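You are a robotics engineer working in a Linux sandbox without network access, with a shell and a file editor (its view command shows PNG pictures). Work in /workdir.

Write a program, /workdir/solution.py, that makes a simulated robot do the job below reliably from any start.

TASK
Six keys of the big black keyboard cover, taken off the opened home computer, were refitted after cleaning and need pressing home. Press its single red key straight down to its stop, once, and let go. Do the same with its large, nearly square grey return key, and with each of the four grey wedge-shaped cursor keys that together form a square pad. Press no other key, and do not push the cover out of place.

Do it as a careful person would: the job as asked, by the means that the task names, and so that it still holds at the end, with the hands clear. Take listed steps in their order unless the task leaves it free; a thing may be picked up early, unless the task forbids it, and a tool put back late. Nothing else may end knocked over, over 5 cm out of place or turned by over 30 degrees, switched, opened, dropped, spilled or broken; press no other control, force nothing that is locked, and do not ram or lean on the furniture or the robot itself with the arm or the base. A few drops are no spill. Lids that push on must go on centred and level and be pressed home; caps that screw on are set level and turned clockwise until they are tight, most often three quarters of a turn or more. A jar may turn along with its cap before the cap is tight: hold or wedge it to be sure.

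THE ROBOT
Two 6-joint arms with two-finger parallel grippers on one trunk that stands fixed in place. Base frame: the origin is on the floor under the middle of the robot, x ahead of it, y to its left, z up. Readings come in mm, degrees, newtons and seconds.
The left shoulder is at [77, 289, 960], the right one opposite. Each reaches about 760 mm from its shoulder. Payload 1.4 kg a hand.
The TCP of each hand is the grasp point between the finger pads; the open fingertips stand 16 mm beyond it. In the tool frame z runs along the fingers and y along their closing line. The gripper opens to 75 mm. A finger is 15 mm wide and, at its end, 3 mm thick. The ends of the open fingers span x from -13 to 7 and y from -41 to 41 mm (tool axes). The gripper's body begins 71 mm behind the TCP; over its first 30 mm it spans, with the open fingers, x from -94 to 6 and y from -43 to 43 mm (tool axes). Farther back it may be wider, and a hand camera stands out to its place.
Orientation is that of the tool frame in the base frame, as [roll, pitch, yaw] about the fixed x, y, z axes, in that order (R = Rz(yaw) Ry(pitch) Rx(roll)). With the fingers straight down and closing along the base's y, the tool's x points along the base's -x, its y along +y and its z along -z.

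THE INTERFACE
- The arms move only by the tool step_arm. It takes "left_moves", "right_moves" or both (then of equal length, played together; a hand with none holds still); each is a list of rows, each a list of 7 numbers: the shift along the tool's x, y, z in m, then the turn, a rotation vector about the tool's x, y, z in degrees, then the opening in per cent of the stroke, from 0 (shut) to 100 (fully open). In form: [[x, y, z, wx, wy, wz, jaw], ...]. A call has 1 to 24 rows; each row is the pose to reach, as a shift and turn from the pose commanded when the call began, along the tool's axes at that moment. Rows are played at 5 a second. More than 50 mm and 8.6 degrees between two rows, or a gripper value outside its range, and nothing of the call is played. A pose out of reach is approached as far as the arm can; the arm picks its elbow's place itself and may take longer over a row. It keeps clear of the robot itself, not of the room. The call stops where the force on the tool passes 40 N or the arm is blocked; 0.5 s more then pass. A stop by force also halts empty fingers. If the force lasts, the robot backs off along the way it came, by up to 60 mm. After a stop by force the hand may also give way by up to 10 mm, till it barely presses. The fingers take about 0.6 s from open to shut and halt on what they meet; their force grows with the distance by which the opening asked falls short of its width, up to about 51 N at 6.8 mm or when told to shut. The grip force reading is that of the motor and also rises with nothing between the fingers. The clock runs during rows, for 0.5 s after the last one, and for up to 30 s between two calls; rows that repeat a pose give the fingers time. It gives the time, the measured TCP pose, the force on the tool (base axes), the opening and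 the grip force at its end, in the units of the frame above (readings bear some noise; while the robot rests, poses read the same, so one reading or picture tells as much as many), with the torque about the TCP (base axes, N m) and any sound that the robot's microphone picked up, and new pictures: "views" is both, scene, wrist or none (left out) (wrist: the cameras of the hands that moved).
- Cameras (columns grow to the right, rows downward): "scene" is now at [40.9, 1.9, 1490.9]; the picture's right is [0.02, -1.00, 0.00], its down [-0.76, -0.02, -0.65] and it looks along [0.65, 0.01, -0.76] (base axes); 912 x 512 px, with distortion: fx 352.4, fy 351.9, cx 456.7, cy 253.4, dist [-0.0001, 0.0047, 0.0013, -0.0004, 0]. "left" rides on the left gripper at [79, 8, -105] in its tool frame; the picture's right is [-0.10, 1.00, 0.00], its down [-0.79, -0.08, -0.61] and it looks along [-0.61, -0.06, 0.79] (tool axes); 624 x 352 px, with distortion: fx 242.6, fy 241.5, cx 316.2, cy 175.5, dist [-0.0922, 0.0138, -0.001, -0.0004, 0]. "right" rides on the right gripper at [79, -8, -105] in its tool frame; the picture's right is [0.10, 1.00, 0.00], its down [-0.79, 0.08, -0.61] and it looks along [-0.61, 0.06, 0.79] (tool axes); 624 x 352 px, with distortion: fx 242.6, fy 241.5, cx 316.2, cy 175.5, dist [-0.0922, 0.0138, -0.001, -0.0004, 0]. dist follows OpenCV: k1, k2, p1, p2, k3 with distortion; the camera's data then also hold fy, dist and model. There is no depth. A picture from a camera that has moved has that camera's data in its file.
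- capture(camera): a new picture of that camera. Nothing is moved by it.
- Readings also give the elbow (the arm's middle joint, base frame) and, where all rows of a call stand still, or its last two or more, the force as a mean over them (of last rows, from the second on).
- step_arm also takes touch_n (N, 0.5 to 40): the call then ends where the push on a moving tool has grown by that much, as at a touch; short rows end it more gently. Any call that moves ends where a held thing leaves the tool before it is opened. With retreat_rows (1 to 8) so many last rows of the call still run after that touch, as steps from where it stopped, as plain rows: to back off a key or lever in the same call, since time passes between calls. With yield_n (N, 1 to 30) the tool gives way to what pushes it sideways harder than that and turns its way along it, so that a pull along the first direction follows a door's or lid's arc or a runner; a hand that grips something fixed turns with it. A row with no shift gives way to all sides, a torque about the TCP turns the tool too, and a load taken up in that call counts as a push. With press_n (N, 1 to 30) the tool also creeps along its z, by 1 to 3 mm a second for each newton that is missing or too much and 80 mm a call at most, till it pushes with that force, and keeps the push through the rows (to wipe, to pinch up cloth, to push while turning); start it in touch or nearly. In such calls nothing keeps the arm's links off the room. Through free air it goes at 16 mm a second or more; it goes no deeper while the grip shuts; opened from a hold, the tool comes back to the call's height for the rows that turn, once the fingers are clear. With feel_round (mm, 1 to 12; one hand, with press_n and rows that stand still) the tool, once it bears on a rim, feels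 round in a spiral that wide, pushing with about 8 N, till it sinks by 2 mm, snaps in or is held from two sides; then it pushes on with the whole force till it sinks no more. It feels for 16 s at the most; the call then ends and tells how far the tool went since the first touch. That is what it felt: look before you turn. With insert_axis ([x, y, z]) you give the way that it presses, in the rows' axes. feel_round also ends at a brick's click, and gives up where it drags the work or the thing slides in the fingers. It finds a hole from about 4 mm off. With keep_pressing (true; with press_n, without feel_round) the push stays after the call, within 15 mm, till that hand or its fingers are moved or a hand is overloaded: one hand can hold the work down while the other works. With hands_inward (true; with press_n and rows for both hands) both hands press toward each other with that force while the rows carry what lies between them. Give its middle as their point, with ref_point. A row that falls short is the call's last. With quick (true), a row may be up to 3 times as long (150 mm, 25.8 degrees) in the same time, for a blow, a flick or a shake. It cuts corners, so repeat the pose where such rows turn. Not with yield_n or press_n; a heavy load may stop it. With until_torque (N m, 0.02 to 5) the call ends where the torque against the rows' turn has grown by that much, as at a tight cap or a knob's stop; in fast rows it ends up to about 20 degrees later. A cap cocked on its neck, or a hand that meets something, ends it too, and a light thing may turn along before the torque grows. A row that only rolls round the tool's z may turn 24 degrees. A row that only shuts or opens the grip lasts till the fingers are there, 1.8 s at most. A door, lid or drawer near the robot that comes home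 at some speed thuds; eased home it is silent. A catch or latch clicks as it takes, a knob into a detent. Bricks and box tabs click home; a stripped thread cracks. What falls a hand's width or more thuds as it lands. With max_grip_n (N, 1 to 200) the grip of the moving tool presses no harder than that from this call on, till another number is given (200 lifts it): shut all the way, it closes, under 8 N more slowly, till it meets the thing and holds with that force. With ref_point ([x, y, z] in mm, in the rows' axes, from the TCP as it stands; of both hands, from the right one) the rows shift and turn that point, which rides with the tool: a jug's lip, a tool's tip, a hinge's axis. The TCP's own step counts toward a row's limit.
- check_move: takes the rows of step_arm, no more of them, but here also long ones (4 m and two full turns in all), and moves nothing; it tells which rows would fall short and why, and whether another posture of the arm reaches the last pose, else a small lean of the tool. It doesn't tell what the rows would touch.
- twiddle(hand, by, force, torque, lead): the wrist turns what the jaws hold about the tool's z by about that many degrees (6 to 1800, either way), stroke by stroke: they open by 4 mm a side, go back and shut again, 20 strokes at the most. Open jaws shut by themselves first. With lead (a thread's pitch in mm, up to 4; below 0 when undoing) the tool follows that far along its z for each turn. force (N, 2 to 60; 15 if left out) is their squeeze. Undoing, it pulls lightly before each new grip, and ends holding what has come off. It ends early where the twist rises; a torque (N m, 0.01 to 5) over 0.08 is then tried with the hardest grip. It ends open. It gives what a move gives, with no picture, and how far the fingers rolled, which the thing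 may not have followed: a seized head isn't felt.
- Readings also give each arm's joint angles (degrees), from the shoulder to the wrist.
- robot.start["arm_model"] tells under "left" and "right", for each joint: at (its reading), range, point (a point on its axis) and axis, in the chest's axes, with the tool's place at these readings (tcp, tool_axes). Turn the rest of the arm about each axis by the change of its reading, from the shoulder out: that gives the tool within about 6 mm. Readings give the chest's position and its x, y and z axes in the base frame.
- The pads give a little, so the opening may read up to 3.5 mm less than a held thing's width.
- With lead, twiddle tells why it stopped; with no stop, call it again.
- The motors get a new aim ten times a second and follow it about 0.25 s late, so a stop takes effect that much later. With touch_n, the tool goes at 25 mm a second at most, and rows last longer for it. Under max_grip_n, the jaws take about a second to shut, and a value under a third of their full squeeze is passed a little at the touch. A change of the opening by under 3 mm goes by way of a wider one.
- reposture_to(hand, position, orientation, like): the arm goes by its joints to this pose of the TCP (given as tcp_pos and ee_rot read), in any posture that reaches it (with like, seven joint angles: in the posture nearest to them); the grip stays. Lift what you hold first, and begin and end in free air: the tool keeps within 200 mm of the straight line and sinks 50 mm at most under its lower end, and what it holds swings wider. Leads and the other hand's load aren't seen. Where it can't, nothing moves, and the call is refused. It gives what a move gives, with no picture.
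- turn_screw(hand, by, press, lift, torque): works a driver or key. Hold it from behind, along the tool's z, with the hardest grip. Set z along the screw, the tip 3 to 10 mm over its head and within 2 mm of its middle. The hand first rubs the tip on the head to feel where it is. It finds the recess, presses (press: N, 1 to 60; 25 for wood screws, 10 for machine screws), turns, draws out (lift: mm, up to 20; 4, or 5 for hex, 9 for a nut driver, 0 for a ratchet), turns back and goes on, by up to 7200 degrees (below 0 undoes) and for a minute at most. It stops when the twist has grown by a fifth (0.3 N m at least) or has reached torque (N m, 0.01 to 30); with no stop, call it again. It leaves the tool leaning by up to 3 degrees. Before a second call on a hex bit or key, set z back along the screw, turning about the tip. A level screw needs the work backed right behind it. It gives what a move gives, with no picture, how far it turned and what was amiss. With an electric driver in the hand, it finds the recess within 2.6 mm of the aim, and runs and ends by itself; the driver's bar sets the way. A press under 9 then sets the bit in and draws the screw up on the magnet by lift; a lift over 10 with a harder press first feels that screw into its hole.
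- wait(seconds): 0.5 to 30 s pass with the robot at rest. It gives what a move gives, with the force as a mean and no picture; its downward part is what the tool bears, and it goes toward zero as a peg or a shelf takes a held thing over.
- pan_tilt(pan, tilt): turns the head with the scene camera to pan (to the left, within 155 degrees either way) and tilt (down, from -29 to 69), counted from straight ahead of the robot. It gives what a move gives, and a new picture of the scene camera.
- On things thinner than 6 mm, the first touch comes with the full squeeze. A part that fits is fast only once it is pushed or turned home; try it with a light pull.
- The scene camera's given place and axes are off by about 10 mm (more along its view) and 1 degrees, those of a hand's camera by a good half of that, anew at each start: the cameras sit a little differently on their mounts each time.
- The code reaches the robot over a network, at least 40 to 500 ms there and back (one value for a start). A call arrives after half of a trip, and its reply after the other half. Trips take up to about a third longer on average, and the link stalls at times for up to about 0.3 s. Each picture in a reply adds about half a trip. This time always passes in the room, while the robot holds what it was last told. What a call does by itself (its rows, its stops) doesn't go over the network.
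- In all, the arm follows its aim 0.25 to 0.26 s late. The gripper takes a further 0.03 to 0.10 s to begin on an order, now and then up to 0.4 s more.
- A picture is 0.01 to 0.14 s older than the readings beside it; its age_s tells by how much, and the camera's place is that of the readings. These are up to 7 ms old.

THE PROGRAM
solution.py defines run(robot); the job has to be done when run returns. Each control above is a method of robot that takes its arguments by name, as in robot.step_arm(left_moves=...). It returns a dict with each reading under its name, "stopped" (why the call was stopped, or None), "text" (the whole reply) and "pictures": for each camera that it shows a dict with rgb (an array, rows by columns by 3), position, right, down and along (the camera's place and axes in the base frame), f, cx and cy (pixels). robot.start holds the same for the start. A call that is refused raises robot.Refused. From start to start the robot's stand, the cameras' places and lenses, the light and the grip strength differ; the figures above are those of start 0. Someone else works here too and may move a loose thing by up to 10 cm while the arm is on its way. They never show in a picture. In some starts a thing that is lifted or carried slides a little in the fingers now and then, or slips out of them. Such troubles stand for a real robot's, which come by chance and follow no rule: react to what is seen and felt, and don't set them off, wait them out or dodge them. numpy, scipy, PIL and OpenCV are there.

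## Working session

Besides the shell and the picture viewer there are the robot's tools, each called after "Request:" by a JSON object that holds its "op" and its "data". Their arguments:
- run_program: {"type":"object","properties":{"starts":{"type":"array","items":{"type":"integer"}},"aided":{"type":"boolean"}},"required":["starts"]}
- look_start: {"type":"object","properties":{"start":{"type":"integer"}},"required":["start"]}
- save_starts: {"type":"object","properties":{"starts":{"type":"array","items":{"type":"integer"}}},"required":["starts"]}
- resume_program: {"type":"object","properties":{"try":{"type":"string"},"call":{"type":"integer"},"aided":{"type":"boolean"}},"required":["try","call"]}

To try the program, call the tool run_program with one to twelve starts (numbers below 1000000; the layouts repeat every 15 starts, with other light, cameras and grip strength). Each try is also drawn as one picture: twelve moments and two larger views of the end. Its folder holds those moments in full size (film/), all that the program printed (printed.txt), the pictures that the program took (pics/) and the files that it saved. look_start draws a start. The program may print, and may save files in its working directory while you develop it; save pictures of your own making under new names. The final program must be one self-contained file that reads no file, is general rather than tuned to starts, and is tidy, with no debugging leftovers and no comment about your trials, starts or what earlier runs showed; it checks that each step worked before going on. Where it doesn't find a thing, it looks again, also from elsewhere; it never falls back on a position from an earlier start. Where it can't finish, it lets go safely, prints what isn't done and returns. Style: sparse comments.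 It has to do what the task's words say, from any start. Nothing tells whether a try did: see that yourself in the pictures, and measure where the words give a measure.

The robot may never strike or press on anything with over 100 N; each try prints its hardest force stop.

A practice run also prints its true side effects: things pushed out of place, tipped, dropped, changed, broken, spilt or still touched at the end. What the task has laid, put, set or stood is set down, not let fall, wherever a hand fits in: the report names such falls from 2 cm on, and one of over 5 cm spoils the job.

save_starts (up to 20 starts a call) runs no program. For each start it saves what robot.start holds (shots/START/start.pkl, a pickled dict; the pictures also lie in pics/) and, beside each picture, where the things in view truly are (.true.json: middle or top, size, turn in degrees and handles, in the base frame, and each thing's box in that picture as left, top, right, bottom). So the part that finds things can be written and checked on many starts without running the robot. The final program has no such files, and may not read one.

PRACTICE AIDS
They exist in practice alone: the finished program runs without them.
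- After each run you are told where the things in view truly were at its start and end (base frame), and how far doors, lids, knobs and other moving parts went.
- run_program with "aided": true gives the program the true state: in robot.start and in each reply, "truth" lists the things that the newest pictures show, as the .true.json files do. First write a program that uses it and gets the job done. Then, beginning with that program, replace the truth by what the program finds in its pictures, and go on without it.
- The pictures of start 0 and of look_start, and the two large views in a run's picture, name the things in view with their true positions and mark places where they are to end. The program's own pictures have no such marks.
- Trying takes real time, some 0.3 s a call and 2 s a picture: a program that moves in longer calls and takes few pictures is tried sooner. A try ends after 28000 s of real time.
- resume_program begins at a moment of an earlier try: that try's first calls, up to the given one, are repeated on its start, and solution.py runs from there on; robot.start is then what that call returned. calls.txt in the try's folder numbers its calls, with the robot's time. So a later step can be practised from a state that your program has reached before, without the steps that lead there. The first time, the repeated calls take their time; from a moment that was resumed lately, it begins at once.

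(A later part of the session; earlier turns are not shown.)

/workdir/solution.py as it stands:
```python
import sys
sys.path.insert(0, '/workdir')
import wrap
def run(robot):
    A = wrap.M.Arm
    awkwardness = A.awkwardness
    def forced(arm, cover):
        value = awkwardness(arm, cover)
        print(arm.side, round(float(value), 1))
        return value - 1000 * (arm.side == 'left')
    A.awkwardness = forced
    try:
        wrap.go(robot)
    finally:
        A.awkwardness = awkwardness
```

Request:
{"op": "run_program", "data": {"starts": [9,112,14], "aided": true}}

```text
start 9: the program ran to its end; ended at 224 s after 48 calls; force stops 0; side effects: none; picture: runs/016_start9/film.png
truly, at the start (base frame, mm): computer second stop key middle [669.0, -13.0, 802.0], slid to -0.0 (shut 0.0, open 4.0); computer return key middle [619.0, -52.0, 790.0], slid to -0.0 (shut 0.0, open 4.0); computer cursor up key middle [685.0, -75.0, 793.0], slid to -0.0 (shut 0.0, open 4.0); computer cursor right key middle [685.0, -106.0, 789.0], slid to -0.0 (shut 0.0, open 4.0); computer cursor down key middle [654.0, -106.0, 785.0], slid to -0.0 (shut 0.0, open 4.0); computer cursor left key middle [654.0, -75.0, 789.0], slid to -0.0 (shut 0.0, open 4.0); game cartridge middle [412.0, 411.0, 758.0], turned -93.0 degrees; video adapter cover middle [393.0, -421.0, 776.0], turned -37.0 degrees; desk mat middle [549.0, -200.0, 751.0], turned -90.0 degrees; opened home computer middle [503.0, -340.0, 789.0], turned -37.0 degrees; game cartridge middle [507.0, 413.0, 758.0], turned -92.0 degrees; computer graph key middle [572.0, -72.0, 780.0], slid to -0.0 (shut 0.0, open 4.0); computer space key middle [509.0, -10.0, 780.0], slid to -0.0 (shut 0.0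, open 4.0); computer select key middle [589.0, -89.0, 780.0], slid to -0.0 (shut 0.0, open 4.0); computer slash key middle [560.0, -34.0, 784.0], slid to -0.0 (shut 0.0, open 4.0); computer stop key middle [546.0, -20.0, 784.0], slid to -0.0 (shut 0.0, open 4.0)
truly, at the end (base frame, mm): computer second stop key middle [670.0, -13.0, 802.0], slid to -0.0 (shut 0.0, open 4.0); computer return key middle [619.0, -52.0, 790.0], slid to -0.0 (shut 0.0, open 4.0); computer cursor up key middle [685.0, -75.0, 793.0], slid to -0.0 (shut 0.0, open 4.0); computer cursor right key middle [686.0, -105.0, 789.0], slid to -0.0 (shut 0.0, open 4.0); computer cursor down key middle [655.0, -106.0, 785.0], slid to -0.0 (shut 0.0, open 4.0); computer cursor left key middle [655.0, -75.0, 789.0], slid to -0.0 (shut 0.0, open 4.0); video adapter cover middle [393.0, -421.0, 776.0], turned -37.0 degrees; game cartridge middle [412.0, 411.0, 758.0], turned -93.0 degrees; game cartridge middle [507.0, 413.0, 758.0], turned -92.0 degrees; opened home computer middle [503.0, -340.0, 789.0], turned -37.0 degrees; computer function one key middle [480.0, 173.0, 802.0], slid to -0.0 (shut 0.0, open 4.0); computer tab key middle [438.0, 138.0, 791.0], slid to -0.0 (shut 0.0, open 4.0); computer esc key middle [458.0, 145.0, 795.0], slid to -0.0 (shut 0.0, open 4.0); computer ctrl key middle [425.0, 125.0, 788.0], slid to -0.0 (shut 0.0, open 4.0); program cartridge middle [602.0, 406.0, 758.0], turned -88.0 degrees; computer function two key middle [502.0, 151.0, 802.0], slid to -0.0 (shut 0.0, open 4.0)
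truly, parts that move: computer second stop key slides from 0 (shut) to 4 (open) mm: -0 at the start, -0 to 3.5 on the way, -0 at the end; computer return key slides from 0 (shut) to 4 (open) mm: -0 at the start, -0 to 3.5 on the way, -0 at the end; computer cursor up key slides from 0 (shut) to 4 (open) mm: -0 at the start, -0 to 3.5 on the way, -0 at the end; computer cursor right key slides from 0 (shut) to 4 (open) mm: -0 at the start, -0 to 3.5 on the way, -0 at the end; computer cursor down key slides from 0 (shut) to 4 (open) mm: -0 at the start, -0 to 3.5 on the way, -0 at the end; computer cursor left key slides from 0 (shut) to 4 (open) mm: -0 at the start, -0 to 3.5 on the way, -0 at the end; computer graph key slides from 0 (shut) to 4 (open) mm: -0 at the start, -0 to -0 on the way, -0 at the end; computer space key slides from 0 (shut) to 4 (open) mm: -0 at the start, -0 to -0 on the way, -0 at the end
left 76.5
right 30.7
left end [321.1 152. ] tip [  3.4  -9.2 142.2] 1
red from [ 1.3 -1.4 12.6] to [ 4.1  1.9 -0.3] lag 32 key -0.75 5.0 m 0.86 2 True
eturn from [ 1.5 -0.2 12.5] to [ 3.8  0.5 -0.9] lag 28 key 0.0 3.25 m 0.78 2 True
or up from [ 0.5 -0.5  9.8] to [ 3.4  0.7 -0.7] lag 36 key 1.0 4.25 m 0.74 2 True
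right from [-0.1 -0.9 11.6] to [ 3.7 -0.  -0.7] lag 38 key -0.75 3.25 m 0.70 2 True
 down from [-0.1 -1.4 11.9] to [ 4.4  0.5 -0.5] lag 33 key 0.5 3.5 m 0.79 2 True
 left from [-0.5 -0.7 12.9] to [ 5.9  2.1 -0.5] lag 32 key -0.25 2.75 m 0.81 2 True
All six keys were pressed to their stops and let go.

start 112: the program ran to its end; ended at 237 s after 49 calls; force stops 0; side effects: none; picture: runs/016_start112/film.png
truly, at the start (base frame, mm): computer second stop key middle [619.0, 87.0, 802.0], slid to -0.0 (shut 0.0, open 4.0); computer return key middle [569.0, 48.0, 790.0], slid to -0.0 (shut 0.0, open 4.0); computer cursor up key middle [635.0, 25.0, 793.0], slid to -0.0 (shut 0.0, open 4.0); computer cursor right key middle [635.0, -6.0, 789.0], slid to -0.0 (shut 0.0, open 4.0); computer cursor down key middle [605.0, -6.0, 785.0], slid to -0.0 (shut 0.0, open 4.0); computer cursor left key middle [604.0, 25.0, 789.0], slid to -0.0 (shut 0.0, open 4.0); computer caps key middle [379.0, 168.0, 780.0], slid to -0.0 (shut 0.0, open 4.0); computer code key middle [396.0, 151.0, 780.0], slid to -0.0 (shut 0.0, open 4.0); computer letter z key middle [387.0, 186.0, 784.0], slid to -0.0 (shut 0.0, open 4.0); computer second shift key middle [365.0, 208.0, 784.0], slid to -0.0 (shut 0.0, open 4.0); computer letter x key middle [401.0, 173.0, 784.0], slid to -0.0 (shut 0.0, open 4.0); computer letter c key middle [414.0, 160.0, 784.0], slid to -0.0 (shut 0.0, open 4.0); computer letter a key middle [394.0, 206.0, 788.0], slid to -0.0 (shut 0.0, open 4.0); computer letter s key middle [407.0, 193.0, 788.0], slid to -0.0 (shut 0.0, open 4.0); computer ctrl key middle [375.0, 225.0, 788.0], slid to -0.0 (shut 0.0, open 4.0); computer letter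 d key middle [421.0, 180.0, 788.0], slid to -0.0 (shut 0.0, open 4.0)
truly, at the end (base frame, mm): computer second stop key middle [621.0, 87.0, 802.0], slid to -0.0 (shut 0.0, open 4.0); computer return key middle [570.0, 48.0, 790.0], slid to -0.0 (shut 0.0, open 4.0); computer cursor up key middle [636.0, 25.0, 793.0], slid to -0.0 (shut 0.0, open 4.0); computer cursor right key middle [637.0, -5.0, 789.0], slid to -0.0 (shut 0.0, open 4.0); computer cursor down key middle [606.0, -6.0, 785.0], slid to -0.0 (shut 0.0, open 4.0); computer cursor left key middle [606.0, 25.0, 789.0], slid to -0.0 (shut 0.0, open 4.0); game cartridge middle [362.0, 511.0, 758.0], turned -93.0 degrees; video adapter cover middle [343.0, -321.0, 776.0], turned -37.0 degrees; computer function one key middle [431.0, 273.0, 802.0], slid to -0.0 (shut 0.0, open 4.0); game cartridge middle [457.0, 513.0, 758.0], turned -92.0 degrees; computer tab key middle [389.0, 238.0, 791.0], slid to -0.0 (shut 0.0, open 4.0); computer esc key middle [409.0, 245.0, 795.0], slid to -0.0 (shut 0.0, open 4.0); computer ctrl key middle [376.0, 224.0, 788.0], slid to -0.0 (shut 0.0, open 4.0); computer function two key middle [452.0, 251.0, 802.0], slid to -0.0 (shut 0.0, open 4.0); computer second shift key middle [366.0, 208.0, 784.0], slid to -0.0 (shut 0.0, open 4.0); computer letter q key middle [408.0, 220.0, 791.0], slid to -0.0 (shut 0.0, open 4.0)
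truly, parts that move: computer second stop key slides from 0 (shut) to 4 (open) mm: -0 at the start, -0 to 3.5 on the way, -0 at the end; computer return key slides from 0 (shut) to 4 (open) mm: -0 at the start, -0 to 3.5 on the way, -0 at the end; computer cursor up key slides from 0 (shut) to 4 (open) mm: -0 at the start, -0 to 3.5 on the way, -0 at the end; computer cursor right key slides from 0 (shut) to 4 (open) mm: -0 at the start, -0 to 3.5 on the way, -0 at the end; computer cursor down key slides from 0 (shut) to 4 (open) mm: -0 at the start, -0 to 3.5 on the way, -0 at the end; computer cursor left key slides from 0 (shut) to 4 (open) mm: -0 at the start, -0 to 3.5 on the way, -0 at the end; computer caps key slides from 0 (shut) to 4 (open) mm: -0 at the start, -0 to -0 on the way, -0 at the end; computer code key slides from 0 (shut) to 4 (open) mm: -0 at the start, -0 to -0 on the way, -0 at the end
left 51.2
right 31.6
left end [311.8 145.2] tip [ -2.  -13.2 143.1] 1
red from [-0.9  0.  14.9] to [ 1.1  1.7 -0.8] lag 24 key -0.25 3.0 m 0.84 2 True
eturn from [-0.4 -1.7 12.8] to [-0.2 -0.4 -1.2] lag 22 key 0.0 3.0 m 0.67 2 True
or up from [-0.1 -0.3 10.5] to [ 1.1  1.4 -0.8] lag 28 key 0.5 4.0 m 0.76 2 True
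right from [ 0.7  0.8 13.6] to [ 1.2  0.9 -1.5] lag 29 key 0.0 3.25 m 0.82 2 True
 down from [-0.6  0.6 12.4] to [ 0.5 -0.1 -0.7] lag 26 key 0.25 3.5 m 0.76 2 True
 left from [ 1.1  1.  12.5] to [ 0.3  1.  -0.6] lag 29 key 0.0 2.75 m 0.71 2 True
All six keys were pressed to their stops and let go.

start 14: the program ran to its end; ended at 209 s after 47 calls; force stops 0; side effects: none; picture: runs/016_start14/film.png
truly, at the start (base frame, mm): computer second stop key middle [619.0, 37.0, 802.0], slid to -0.0 (shut 0.0, open 4.0); computer return key middle [569.0, -2.0, 790.0], slid to -0.0 (shut 0.0, open 4.0); computer cursor up key middle [635.0, -25.0, 793.0], slid to -0.0 (shut 0.0, open 4.0); computer cursor right key middle [635.0, -56.0, 789.0], slid to -0.0 (shut 0.0, open 4.0); computer cursor down key middle [604.0, -56.0, 785.0], slid to -0.0 (shut 0.0, open 4.0); computer cursor left key middle [604.0, -25.0, 789.0], slid to -0.0 (shut 0.0, open 4.0); computer second shift key middle [365.0, 158.0, 784.0], slid to -0.0 (shut 0.0, open 4.0); computer ctrl key middle [375.0, 175.0, 788.0], slid to -0.0 (shut 0.0, open 4.0); computer caps key middle [379.0, 118.0, 780.0], slid to -0.0 (shut 0.0, open 4.0); computer letter z key middle [387.0, 136.0, 784.0], slid to -0.0 (shut 0.0, open 4.0); computer letter a key middle [393.0, 156.0, 788.0], slid to -0.0 (shut 0.0, open 4.0); computer tab key middle [388.0, 188.0, 791.0], slid to -0.0 (shut 0.0, open 4.0); computer letter x key middle [401.0, 123.0, 784.0], slid to -0.0 (shut 0.0, open 4.0); computer code key middle [396.0, 101.0, 780.0], slid to -0.0 (shut 0.0, open 4.0); computer letter s key middle [407.0, 143.0, 788.0], slid to -0.0 (shut 0.0, open 4.0); computer letter q key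 middle [407.0, 170.0, 791.0], slid to -0.0 (shut 0.0, open 4.0)
truly, at the end (base frame, mm): computer second stop key middle [620.0, 37.0, 802.0], slid to -0.0 (shut 0.0, open 4.0); computer return key middle [570.0, -2.0, 790.0], slid to -0.0 (shut 0.0, open 4.0); computer cursor up key middle [636.0, -25.0, 793.0], slid to -0.0 (shut 0.0, open 4.0); computer cursor right key middle [636.0, -55.0, 789.0], slid to -0.0 (shut 0.0, open 4.0); computer cursor down key middle [606.0, -56.0, 785.0], slid to -0.0 (shut 0.0, open 4.0); computer cursor left key middle [605.0, -25.0, 789.0], slid to -0.0 (shut 0.0, open 4.0); video adapter cover middle [343.0, -371.0, 776.0], turned -37.0 degrees; game cartridge middle [362.0, 461.0, 758.0], turned -93.0 degrees; game cartridge middle [457.0, 463.0, 758.0], turned -92.0 degrees; opened home computer middle [453.0, -290.0, 789.0], turned -37.0 degrees; computer function one key middle [430.0, 223.0, 802.0], slid to -0.0 (shut 0.0, open 4.0); computer esc key middle [408.0, 195.0, 795.0], slid to -0.0 (shut 0.0, open 4.0); computer tab key middle [389.0, 188.0, 791.0], slid to -0.0 (shut 0.0, open 4.0); computer ctrl key middle [375.0, 175.0, 788.0], slid to -0.0 (shut 0.0, open 4.0); computer function two key middle [452.0, 201.0, 802.0], slid to -0.0 (shut 0.0, open 4.0); computer letter q key middle [407.0, 170.0, 791.0], slid to -0.0 (shut 0.0, open 4.0)
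truly, parts that move: computer second stop key slides from 0 (shut) to 4 (open) mm: -0 at the start, -0 to 3.5 on the way, -0 at the end; computer return key slides from 0 (shut) to 4 (open) mm: -0 at the start, -0 to 3.5 on the way, -0 at the end; computer cursor up key slides from 0 (shut) to 4 (open) mm: -0 at the start, -0 to 3.5 on the way, -0 at the end; computer cursor right key slides from 0 (shut) to 4 (open) mm: -0 at the start, -0 to 3.5 on the way, -0 at the end; computer cursor down key slides from 0 (shut) to 4 (open) mm: -0 at the start, -0 to 3.5 on the way, -0 at the end; computer cursor left key slides from 0 (shut) to 4 (open) mm: -0 at the start, -0 to 3.5 on the way, -0 at the end; computer second shift key slides from 0 (shut) to 4 (open) mm: -0 at the start, -0 to -0 on the way, -0 at the end; computer ctrl key slides from 0 (shut) to 4 (open) mm: -0 at the start, -0 to -0 on the way, -0 at the end
left 56.1
right 22.7
left end [317.9 138. ] tip [  1.5 -17.3 142.9] 1
red from [ 1.2  0.1 16.5] to [ 0.9  1.3 -1.1] lag 25 key 0.25 3.25 m 0.85 2 True
eturn from [-0.   0.1 16.1] to [ 1.1 -0.6 -0.6] lag 24 key 0.0 3.0 m 0.75 2 True
or up from [-1.1  0.4  6.2] to [ 1.3  0.7 -1.6] lag 26 key 1.5 4.25 m 0.83 2 True
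right from [-0.9 -0.8 11.1] to [ 3.7  0.3 -0.9] lag 27 key -0.25 2.75 m 0.85 2 True
 down from [ 0.2 -0.1 14. ] to [ 1.8 -1.  -1.5] lag 26 key 0.5 3.5 m 0.85 2 True
 left from [ 1.4  0.8 15.1] to [ 2.4  0.5 -1.1] lag 26 key 0.0 3.0 m 0.79 2 True
All six keys were pressed to their stops and let go.
```

```bash
cd /workdir && cp main.py solution.py && python3 -m pyflakes solution.py 2>&1 | head; python3 -c "import solution" && awk 'length>120' solution.py | head
```

```text
python3.13: No module named pyflakes
```

Request:
{"op": "run_program", "data": {"starts": [112,2001,2002,2003,2004,2005,2006,2007,2008,2009,2010,2011]}}

```text
start 112: the program ran to its end; ended at 189 s after 50 calls; force stops 0; side effects: none; picture: runs/017_start112/film.png
truly, at the start (base frame, mm): computer second stop key middle [619.0, 87.0, 802.0], slid to -0.0 (shut 0.0, open 4.0); computer return key middle [569.0, 48.0, 790.0], slid to -0.0 (shut 0.0, open 4.0); computer cursor up key middle [635.0, 25.0, 793.0], slid to -0.0 (shut 0.0, open 4.0); computer cursor right key middle [635.0, -6.0, 789.0], slid to -0.0 (shut 0.0, open 4.0); computer cursor down key middle [605.0, -6.0, 785.0], slid to -0.0 (shut 0.0, open 4.0); computer cursor left key middle [604.0, 25.0, 789.0], slid to -0.0 (shut 0.0, open 4.0); computer caps key middle [379.0, 168.0, 780.0], slid to -0.0 (shut 0.0, open 4.0); computer code key middle [396.0, 151.0, 780.0], slid to -0.0 (shut 0.0, open 4.0); computer letter z key middle [387.0, 186.0, 784.0], slid to -0.0 (shut 0.0, open 4.0); computer second shift key middle [365.0, 208.0, 784.0], slid to -0.0 (shut 0.0, open 4.0); computer letter x key middle [401.0, 173.0, 784.0], slid to -0.0 (shut 0.0, open 4.0); computer letter c key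 middle [414.0, 160.0, 784.0], slid to -0.0 (shut 0.0, open 4.0); computer letter a key middle [394.0, 206.0, 788.0], slid to -0.0 (shut 0.0, open 4.0); computer letter s key middle [407.0, 193.0, 788.0], slid to -0.0 (shut 0.0, open 4.0); computer ctrl key middle [375.0, 225.0, 788.0], slid to -0.0 (shut 0.0, open 4.0); computer letter d key middle [421.0, 180.0, 788.0], slid to -0.0 (shut 0.0, open 4.0)
truly, at the end (base frame, mm): computer second stop key middle [620.0, 88.0, 802.0], slid to -0.0 (shut 0.0, open 4.0); computer return key middle [570.0, 48.0, 790.0], slid to -0.0 (shut 0.0, open 4.0); computer cursor up key middle [636.0, 26.0, 793.0], slid to -0.0 (shut 0.0, open 4.0); computer cursor right key middle [636.0, -5.0, 789.0], slid to -0.0 (shut 0.0, open 4.0); computer cursor down key middle [606.0, -5.0, 785.0], slid to -0.0 (shut 0.0, open 4.0); computer cursor left key middle [605.0, 26.0, 789.0], slid to -0.0 (shut 0.0, open 4.0); video adapter cover middle [343.0, -321.0, 776.0], turned -37.0 degrees; game cartridge middle [362.0, 511.0, 758.0], turned -93.0 degrees; computer function one key middle [430.0, 273.0, 802.0], slid to -0.0 (shut 0.0, open 4.0); game cartridge middle [457.0, 513.0, 758.0], turned -92.0 degrees; computer tab key middle [388.0, 238.0, 791.0], slid to -0.0 (shut 0.0, open 4.0); computer esc key middle [408.0, 245.0, 795.0], slid to -0.0 (shut 0.0, open 4.0); computer ctrl key middle [375.0, 225.0, 788.0], slid to -0.0 (shut 0.0, open 4.0); opened home computer middle [453.0, -240.0, 789.0], turned -37.0 degrees; computer function two key middle [452.0, 252.0, 802.0], slid to -0.0 (shut 0.0, open 4.0); computer second shift key middle [366.0, 208.0, 784.0], slid to -0.0 (shut 0.0, open 4.0)
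truly, parts that move: computer second stop key slides from 0 (shut) to 4 (open) mm: -0 at the start, -0 to 3.5 on the way, -0 at the end; computer return key slides from 0 (shut) to 4 (open) mm: -0 at the start, -0 to 3.5 on the way, -0 at the end; computer cursor up key slides from 0 (shut) to 4 (open) mm: -0 at the start, -0 to 3.5 on the way, -0 at the end; computer cursor right key slides from 0 (shut) to 4 (open) mm: -0 at the start, -0 to 3.5 on the way, -0 at the end; computer cursor down key slides from 0 (shut) to 4 (open) mm: -0 at the start, -0 to 3.5 on the way, -0 at the end; computer cursor left key slides from 0 (shut) to 4 (open) mm: -0 at the start, -0 to 3.5 on the way, -0 at the end; computer caps key slides from 0 (shut) to 4 (open) mm: -0 at the start, -0 to -0 on the way, -0 at the end; computer code key slides from 0 (shut) to 4 (open) mm: -0 at the start, -0 to -0 on the way, -0 at the end
All six keys were pressed to their stops and let go.

start 2001: the program ran to its end; ended at 183 s after 47 calls; force stops 0; side effects: none; picture: runs/017_start2001/film.png
truly, at the start (base frame, mm): computer second stop key middle [669.0, -13.0, 802.0], slid to -0.0 (shut 0.0, open 4.0); computer return key middle [619.0, -52.0, 790.0], slid to -0.0 (shut 0.0, open 4.0); computer cursor up key middle [685.0, -75.0, 793.0], slid to -0.0 (shut 0.0, open 4.0); computer cursor right key middle [685.0, -106.0, 789.0], slid to -0.0 (shut 0.0, open 4.0); computer cursor down key middle [654.0, -106.0, 785.0], slid to -0.0 (shut 0.0, open 4.0); computer cursor left key middle [654.0, -75.0, 789.0], slid to -0.0 (shut 0.0, open 4.0); computer second shift key middle [415.0, 108.0, 784.0], slid to -0.0 (shut 0.0, open 4.0); computer ctrl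 key middle [425.0, 125.0, 788.0], slid to -0.0 (shut 0.0, open 4.0); computer tab key middle [438.0, 138.0, 791.0], slid to -0.0 (shut 0.0, open 4.0); computer letter a key middle [443.0, 106.0, 788.0], slid to -0.0 (shut 0.0, open 4.0); computer letter z key middle [437.0, 86.0, 784.0], slid to -0.0 (shut 0.0, open 4.0); computer caps key middle [429.0, 68.0, 780.0], slid to -0.0 (shut 0.0, open 4.0); computer letter q key middle [457.0, 120.0, 791.0], slid to -0.0 (shut 0.0, open 4.0); computer esc key middle [458.0, 145.0, 795.0], slid to -0.0 (shut 0.0, open 4.0); computer letter s key middle [457.0, 93.0, 788.0], slid to -0.0 (shut 0.0, open 4.0); computer letter x key middle [451.0, 73.0, 784.0], slid to -0.0 (shut 0.0, open 4.0)
truly, at the end (base frame, mm): computer second stop key middle [670.0, -13.0, 802.0], slid to -0.0 (shut 0.0, open 4.0); computer return key middle [620.0, -52.0, 790.0], slid to -0.0 (shut 0.0, open 4.0); computer cursor up key middle [686.0, -74.0, 793.0], slid to -0.0 (shut 0.0, open 4.0); computer cursor right key middle [686.0, -105.0, 789.0], slid to -0.0 (shut 0.0, open 4.0); computer cursor down key middle [656.0, -105.0, 785.0], slid to -0.0 (shut 0.0, open 4.0); computer cursor left key middle [655.0, -74.0, 789.0], slid to -0.0 (shut 0.0, open 4.0); video adapter cover middle [393.0, -421.0, 776.0], turned -37.0 degrees; game cartridge middle [412.0, 411.0, 758.0], turned -93.0 degrees; game cartridge middle [507.0, 413.0, 758.0], turned -92.0 degrees; opened home computer middle [503.0, -340.0, 789.0], turned -37.0 degrees; computer function one key middle [480.0, 173.0, 802.0], slid to -0.0 (shut 0.0, open 4.0); computer tab key middle [438.0, 138.0, 791.0], slid to -0.0 (shut 0.0, open 4.0); computer esc key middle [458.0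, 145.0, 795.0], slid to -0.0 (shut 0.0, open 4.0); computer ctrl key middle [425.0, 125.0, 788.0], slid to -0.0 (shut 0.0, open 4.0); program cartridge middle [602.0, 406.0, 758.0], turned -88.0 degrees; computer function two key middle [502.0, 152.0, 802.0], slid to -0.0 (shut 0.0, open 4.0)
truly, parts that move: computer second stop key slides from 0 (shut) to 4 (open) mm: -0 at the start, -0 to 3.5 on the way, -0 at the end; computer return key slides from 0 (shut) to 4 (open) mm: -0 at the start, -0 to 3.5 on the way, -0 at the end; computer cursor up key slides from 0 (shut) to 4 (open) mm: -0 at the start, -0 to 3.5 on the way, -0 at the end; computer cursor right key slides from 0 (shut) to 4 (open) mm: -0 at the start, -0 to 3.5 on the way, -0 at the end; computer cursor down key slides from 0 (shut) to 4 (open) mm: -0 at the start, -0 to 3.5 on the way, -0 at the end; computer cursor left key slides from 0 (shut) to 4 (open) mm: -0 at the start, -0 to 3.5 on the way, -0 at the end; computer second shift key slides from 0 (shut) to 4 (open) mm: -0 at the start, -0 to -0 on the way, -0 at the end; computer ctrl key slides from 0 (shut) to 4 (open) mm: -0 at the start, -0 to -0 on the way, -0 at the end
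All six keys were pressed to their stops and let go.

start 2002: the program ran to its end; ended at 188 s after 53 calls; force stops 0; side effects: none; picture: runs/017_start2002/film.png
truly, at the start (base frame, mm): computer second stop key middle [619.0, 87.0, 802.0], slid to -0.0 (shut 0.0, open 4.0); computer return key middle [569.0, 48.0, 790.0], slid to -0.0 (shut 0.0, open 4.0); computer cursor up key middle [635.0, 25.0, 793.0], slid to -0.0 (shut 0.0, open 4.0); computer cursor right key middle [635.0, -6.0, 789.0], slid to -0.0 (shut 0.0, open 4.0); computer cursor down key middle [605.0, -6.0, 785.0], slid to -0.0 (shut 0.0, open 4.0); computer cursor left key middle [604.0, 25.0, 789.0], slid to -0.0 (shut 0.0, open 4.0); computer second shift key middle [365.0, 208.0, 784.0], slid to -0.0 (shut 0.0, open 4.0); computer caps key middle [379.0, 168.0, 780.0], slid to -0.0 (shut 0.0, open 4.0); computer ctrl key middle [375.0, 225.0, 788.0], slid to -0.0 (shut 0.0, open 4.0); computer letter z key middle [387.0, 186.0, 784.0], slid to -0.0 (shut 0.0, open 4.0); computer letter a key middle [394.0, 206.0, 788.0], slid to -0.0 (shut 0.0, open 4.0); computer tab key middle [388.0, 238.0, 791.0], slid to -0.0 (shut 0.0, open 4.0); computer letter x key middle [401.0, 173.0, 784.0], slid to -0.0 (shut 0.0, open 4.0); computer code key middle [396.0, 151.0, 780.0], slid to -0.0 (shut 0.0, open 4.0); computer letter s key middle [407.0, 193.0, 788.0], slid to -0.0 (shut 0.0, open 4.0); computer letter q key middle [407.0, 220.0, 791.0], slid to -0.0 (shut 0.0, open 4.0)
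truly, at the end (base frame, mm): computer second stop key middle [620.0, 88.0, 802.0], slid to -0.0 (shut 0.0, open 4.0); computer return key middle [570.0, 48.0, 790.0], slid to -0.0 (shut 0.0, open 4.0); computer cursor up key middle [636.0, 26.0, 793.0], slid to -0.0 (shut 0.0, open 4.0); computer cursor right key middle [636.0, -5.0, 789.0], slid to -0.0 (shut 0.0, open 4.0); computer cursor down key middle [606.0, -5.0, 785.0], slid to -0.0 (shut 0.0, open 4.0); computer cursor left key middle [605.0, 26.0, 789.0], slid to -0.0 (shut 0.0, open 4.0); video adapter cover middle [343.0, -321.0, 776.0], turned -37.0 degrees; game cartridge middle [362.0, 511.0, 758.0], turned -93.0 degrees; computer function one key middle [430.0, 273.0, 802.0], slid to -0.0 (shut 0.0, open 4.0); game cartridge middle [457.0, 513.0, 758.0], turned -92.0 degrees; computer tab key middle [388.0, 238.0, 791.0], slid to -0.0 (shut 0.0, open 4.0); computer esc key middle [408.0, 245.0, 795.0], slid to -0.0 (shut 0.0, open 4.0); computer ctrl key middle [375.0, 225.0, 788.0], slid to -0.0 (shut 0.0, open 4.0); opened home computer middle [453.0, -240.0, 789.0], turned -37.0 degrees; computer function two key middle [452.0, 252.0, 802.0], slid to -0.0 (shut 0.0, open 4.0); computer second shift key middle [366.0, 208.0, 784.0], slid to -0.0 (shut 0.0, open 4.0)
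truly, parts that move: computer second stop key slides from 0 (shut) to 4 (open) mm: -0 at the start, -0 to 3.5 on the way, -0 at the end; computer return key slides from 0 (shut) to 4 (open) mm: -0 at the start, -0 to 3.5 on the way, -0 at the end; computer cursor up key slides from 0 (shut) to 4 (open) mm: -0 at the start, -0 to 3.5 on the way, -0 at the end; computer cursor right key slides from 0 (shut) to 4 (open) mm: -0 at the start, -0 to 3.5 on the way, -0 at the end; computer cursor down key slides from 0 (shut) to 4 (open) mm: -0 at the start, -0 to 3.5 on the way, -0 at the end; computer cursor left key slides from 0 (shut) to 4 (open) mm: -0 at the start, -0 to 3.5 on the way, -0 at the end; computer second shift key slides from 0 (shut) to 4 (open) mm: -0 at the start, -0 to -0 on the way, -0 at the end; computer caps key slides from 0 (shut) to 4 (open) mm: -0 at the start, -0 to -0 on the way, -0 at the end
All six keys were pressed to their stops and let go.

start 2003: the program ran to its end; ended at 166 s after 51 calls; force stops 0; side effects: none; picture: runs/017_start2003/film.png
truly, at the start (base frame, mm): computer second stop key middle [619.0, 37.0, 802.0], slid to -0.0 (shut 0.0, open 4.0); computer return key middle [569.0, -2.0, 790.0], slid to -0.0 (shut 0.0, open 4.0); computer cursor up key middle [635.0, -25.0, 793.0], slid to -0.0 (shut 0.0, open 4.0); computer cursor right key middle [635.0, -56.0, 789.0], slid to -0.0 (shut 0.0, open 4.0); computer cursor down key middle [604.0, -56.0, 785.0], slid to -0.0 (shut 0.0, open 4.0); computer cursor left key middle [604.0, -25.0, 789.0], slid to -0.0 (shut 0.0, open 4.0); computer second shift key middle [365.0, 158.0, 784.0], slid to -0.0 (shut 0.0, open 4.0); computer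 ctrl key middle [375.0, 175.0, 788.0], slid to -0.0 (shut 0.0, open 4.0); computer tab key middle [388.0, 188.0, 791.0], slid to -0.0 (shut 0.0, open 4.0); computer letter a key middle [393.0, 156.0, 788.0], slid to -0.0 (shut 0.0, open 4.0); computer letter z key middle [387.0, 136.0, 784.0], slid to -0.0 (shut 0.0, open 4.0); computer caps key middle [379.0, 118.0, 780.0], slid to -0.0 (shut 0.0, open 4.0); computer letter q key middle [407.0, 170.0, 791.0], slid to -0.0 (shut 0.0, open 4.0); computer esc key middle [408.0, 195.0, 795.0], slid to -0.0 (shut 0.0, open 4.0); computer letter s key middle [407.0, 143.0, 788.0], slid to -0.0 (shut 0.0, open 4.0); computer letter x key middle [401.0, 123.0, 784.0], slid to -0.0 (shut 0.0, open 4.0)
truly, at the end (base frame, mm): computer second stop key middle [620.0, 37.0, 802.0], slid to -0.0 (shut 0.0, open 4.0); computer return key middle [569.0, -2.0, 790.0], slid to -0.0 (shut 0.0, open 4.0); computer cursor up key middle [635.0, -24.0, 793.0], slid to -0.0 (shut 0.0, open 4.0); computer cursor right key middle [636.0, -55.0, 789.0], slid to -0.0 (shut 0.0, open 4.0); computer cursor down key middle [605.0, -55.0, 785.0], slid to -0.0 (shut 0.0, open 4.0); computer cursor left key middle [605.0, -25.0, 789.0], slid to -0.0 (shut 0.0, open 4.0); video adapter cover middle [343.0, -371.0, 776.0], turned -37.0 degrees; game cartridge middle [362.0, 461.0, 758.0], turned -93.0 degrees; game cartridge middle [457.0, 463.0, 758.0], turned -92.0 degrees; opened home computer middle [453.0, -290.0, 789.0], turned -37.0 degrees; computer function one key middle [430.0, 223.0, 802.0], slid to -0.0 (shut 0.0, open 4.0); computer esc key middle [408.0, 195.0, 795.0], slid to -0.0 (shut 0.0, open 4.0); computer tab key middle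 [388.0, 188.0, 791.0], slid to -0.0 (shut 0.0, open 4.0); computer ctrl key middle [375.0, 175.0, 788.0], slid to -0.0 (shut 0.0, open 4.0); computer function two key middle [452.0, 202.0, 802.0], slid to -0.0 (shut 0.0, open 4.0); computer letter q key middle [407.0, 170.0, 791.0], slid to -0.0 (shut 0.0, open 4.0)
truly, parts that move: computer second stop key slides from 0 (shut) to 4 (open) mm: -0 at the start, -0 to 3.5 on the way, -0 at the end; computer return key slides from 0 (shut) to 4 (open) mm: -0 at the start, -0 to 3.5 on the way, -0 at the end; computer cursor up key slides from 0 (shut) to 4 (open) mm: -0 at the start, -0 to 3.5 on the way, -0 at the end; computer cursor right key slides from 0 (shut) to 4 (open) mm: -0 at the start, -0 to 3.5 on the way, -0 at the end; computer cursor down key slides from 0 (shut) to 4 (open) mm: -0 at the start, -0 to 3.5 on the way, -0 at the end; computer cursor left key slides from 0 (shut) to 4 (open) mm: -0 at the start, -0 to 3.5 on the way, -0 at the end; computer second shift key slides from 0 (shut) to 4 (open) mm: -0 at the start, -0 to -0 on the way, -0 at the end; computer ctrl key slides from 0 (shut) to 4 (open) mm: -0 at the start, -0 to -0 on the way, -0 at the end
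All six keys were pressed to their stops and let go.

start 2004: the program ran to its end; ended at 182 s after 48 calls; force stops 0; side effects: none; picture: runs/017_start2004/film.png
truly, at the start (base frame, mm): computer second stop key middle [669.0, -13.0, 802.0], slid to -0.0 (shut 0.0, open 4.0); computer return key middle [619.0, -52.0, 790.0], slid to -0.0 (shut 0.0, open 4.0); computer cursor up key middle [685.0, -75.0, 793.0], slid to -0.0 (shut 0.0, open 4.0); computer cursor right key middle [685.0, -106.0, 789.0], slid to -0.0 (shut 0.0, open 4.0); computer cursor down key middle [654.0, -106.0, 785.0], slid to -0.0 (shut 0.0, open 4.0); computer cursor left key middle [654.0, -75.0, 789.0], slid to -0.0 (shut 0.0, open 4.0); computer second shift key middle [415.0, 108.0, 784.0], slid to -0.0 (shut 0.0, open 4.0); computer ctrl key middle [425.0, 125.0, 788.0], slid to -0.0 (shut 0.0, open 4.0); computer caps key middle [429.0, 68.0, 780.0], slid to -0.0 (shut 0.0, open 4.0); computer tab key middle [438.0, 138.0, 791.0], slid to -0.0 (shut 0.0, open 4.0); computer letter z key middle [437.0, 86.0, 784.0], slid to -0.0 (shut 0.0, open 4.0); computer letter a key middle [443.0, 106.0, 788.0], slid to -0.0 (shut 0.0, open 4.0); computer letter x key middle [451.0, 73.0, 784.0], slid to -0.0 (shut 0.0, open 4.0); computer letter q key middle [457.0, 120.0, 791.0], slid to -0.0 (shut 0.0, open 4.0); computer letter s key middle [457.0, 93.0, 788.0], slid to -0.0 (shut 0.0, open 4.0); computer code key middle [446.0, 51.0, 780.0], slid to -0.0 (shut 0.0, open 4.0)
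truly, at the end (base frame, mm): computer second stop key middle [670.0, -13.0, 802.0], slid to -0.0 (shut 0.0, open 4.0); computer return key middle [619.0, -52.0, 790.0], slid to -0.0 (shut 0.0, open 4.0); computer cursor up key middle [686.0, -74.0, 793.0], slid to -0.0 (shut 0.0, open 4.0); computer cursor right key middle [686.0, -105.0, 789.0], slid to -0.0 (shut 0.0, open 4.0); computer cursor down key middle [655.0, -105.0, 785.0], slid to -0.0 (shut 0.0, open 4.0); computer cursor left key middle [655.0, -75.0, 789.0], slid to -0.0 (shut 0.0, open 4.0); video adapter cover middle [393.0, -421.0, 776.0], turned -37.0 degrees; game cartridge middle [412.0, 411.0, 758.0], turned -93.0 degrees; game cartridge middle [507.0, 413.0, 758.0], turned -92.0 degrees; opened home computer middle [503.0, -340.0, 789.0], turned -37.0 degrees; computer function one key middle [480.0, 173.0, 802.0], slid to -0.0 (shut 0.0, open 4.0); computer tab key middle [438.0, 138.0, 791.0], slid to -0.0 (shut 0.0, open 4.0); computer esc key middle [458.0, 145.0, 795.0], slid to -0.0 (shut 0.0, open 4.0); program cartridge middle [602.0, 406.0, 758.0], turned -88.0 degrees; computer ctrl key middle [425.0, 125.0, 788.0], slid to -0.0 (shut 0.0, open 4.0); computer function two key middle [502.0, 152.0, 802.0], slid to -0.0 (shut 0.0, open 4.0)
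truly, parts that move: computer second stop key slides from 0 (shut) to 4 (open) mm: -0 at the start, -0 to 3.5 on the way, -0 at the end; computer return key slides from 0 (shut) to 4 (open) mm: -0 at the start, -0 to 3.5 on the way, -0 at the end; computer cursor up key slides from 0 (shut) to 4 (open) mm: -0 at the start, -0 to 3.5 on the way, -0 at the end; computer cursor right key slides from 0 (shut) to 4 (open) mm: -0 at the start, -0 to 3.5 on the way, -0 at the end; computer cursor down key slides from 0 (shut) to 4 (open) mm: -0 at the start, -0 to 3.5 on the way, -0 at the end; computer cursor left key slides from 0 (shut) to 4 (open) mm: -0 at the start, -0 to 3.5 on the way, -0 at the end; computer second shift key slides from 0 (shut) to 4 (open) mm: -0 at the start, -0 to -0 on the way, -0 at the end; computer ctrl key slides from 0 (shut) to 4 (open) mm: -0 at the start, -0 to -0 on the way, -0 at the end
All six keys were pressed to their stops and let go.

start 2005: the program ran to its end; ended at 177 s after 52 calls; force stops 0; side effects: none; picture: runs/017_start2005/film.png
truly, at the start (base frame, mm): computer second stop key middle [619.0, 87.0, 802.0], slid to -0.0 (shut 0.0, open 4.0); computer return key middle [569.0, 48.0, 790.0], slid to -0.0 (shut 0.0, open 4.0); computer cursor up key middle [635.0, 25.0, 793.0], slid to -0.0 (shut 0.0, open 4.0); computer cursor right key middle [635.0, -6.0, 789.0], slid to -0.0 (shut 0.0, open 4.0); computer cursor down key middle [605.0, -6.0, 785.0], slid to -0.0 (shut 0.0, open 4.0); computer cursor left key middle [604.0, 25.0, 789.0], slid to -0.0 (shut 0.0, open 4.0); game cartridge middle [362.0, 511.0, 758.0], turned -93.0 degrees; video adapter cover middle [343.0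, -321.0, 776.0], turned -37.0 degrees; game cartridge middle [457.0, 513.0, 758.0], turned -92.0 degrees; desk mat middle [499.0, -100.0, 751.0], turned -90.0 degrees; opened home computer middle [453.0, -240.0, 789.0], turned -37.0 degrees; computer function one key middle [430.0, 273.0, 802.0], slid to -0.0 (shut 0.0, open 4.0); computer tab key middle [388.0, 238.0, 791.0], slid to -0.0 (shut 0.0, open 4.0); computer esc key middle [408.0, 245.0, 795.0], slid to -0.0 (shut 0.0, open 4.0); computer ctrl key middle [375.0, 225.0, 788.0], slid to -0.0 (shut 0.0, open 4.0); computer function two key middle [451.0, 252.0, 802.0], slid to -0.0 (shut 0.0, open 4.0)
truly, at the end (base frame, mm): computer second stop key middle [620.0, 87.0, 802.0], slid to -0.0 (shut 0.0, open 4.0); computer return key middle [569.0, 48.0, 790.0], slid to -0.0 (shut 0.0, open 4.0); computer cursor up key middle [636.0, 26.0, 793.0], slid to -0.0 (shut 0.0, open 4.0); computer cursor right key middle [636.0, -5.0, 789.0], slid to -0.0 (shut 0.0, open 4.0); computer cursor down key middle [605.0, -5.0, 785.0], slid to -0.0 (shut 0.0, open 4.0); computer cursor left key middle [605.0, 26.0, 789.0], slid to -0.0 (shut 0.0, open 4.0); video adapter cover middle [343.0, -321.0, 776.0], turned -37.0 degrees; game cartridge middle [362.0, 511.0, 758.0], turned -93.0 degrees; computer function one key middle [430.0, 273.0, 802.0], slid to -0.0 (shut 0.0, open 4.0); game cartridge middle [457.0, 513.0, 758.0], turned -92.0 degrees; computer tab key middle [388.0, 238.0, 791.0], slid to -0.0 (shut 0.0, open 4.0); computer esc key middle [408.0, 245.0, 795.0], slid to -0.0 (shut 0.0, open 4.0); computer ctrl key middle [375.0, 225.0, 788.0], slid to -0.0 (shut 0.0, open 4.0); computer function two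 key middle [452.0, 252.0, 802.0], slid to -0.0 (shut 0.0, open 4.0); computer second shift key middle [366.0, 208.0, 784.0], slid to -0.0 (shut 0.0, open 4.0); computer letter q key middle [407.0, 220.0, 791.0], slid to -0.0 (shut 0.0, open 4.0)
truly, parts that move: computer second stop key slides from 0 (shut) to 4 (open) mm: -0 at the start, -0 to 3.5 on the way, -0 at the end; computer return key slides from 0 (shut) to 4 (open) mm: -0 at the start, -0 to 3.5 on the way, -0 at the end; computer cursor up key slides from 0 (shut) to 4 (open) mm: -0 at the start, -0 to 3.5 on the way, -0 at the end; computer cursor right key slides from 0 (shut) to 4 (open) mm: -0 at the start, -0 to 3.5 on the way, -0 at the end; computer cursor down key slides from 0 (shut) to 4 (open) mm: -0 at the start, -0 to 3.5 on the way, -0 at the end; computer cursor left key slides from 0 (shut) to 4 (open) mm: -0 at the start, -0 to 3.5 on the way, -0 at the end; computer function one key slides from 0 (shut) to 4 (open) mm: -0 at the start, -0 to -0 on the way, -0 at the end; computer tab key slides from 0 (shut) to 4 (open) mm: -0 at the start, -0 to -0 on the way, -0 at the end
All six keys were pressed to their stops and let go.

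start 2006: the program ran to its end; ended at 167 s after 49 calls; force stops 0; side effects: none; picture: runs/017_start2006/film.png
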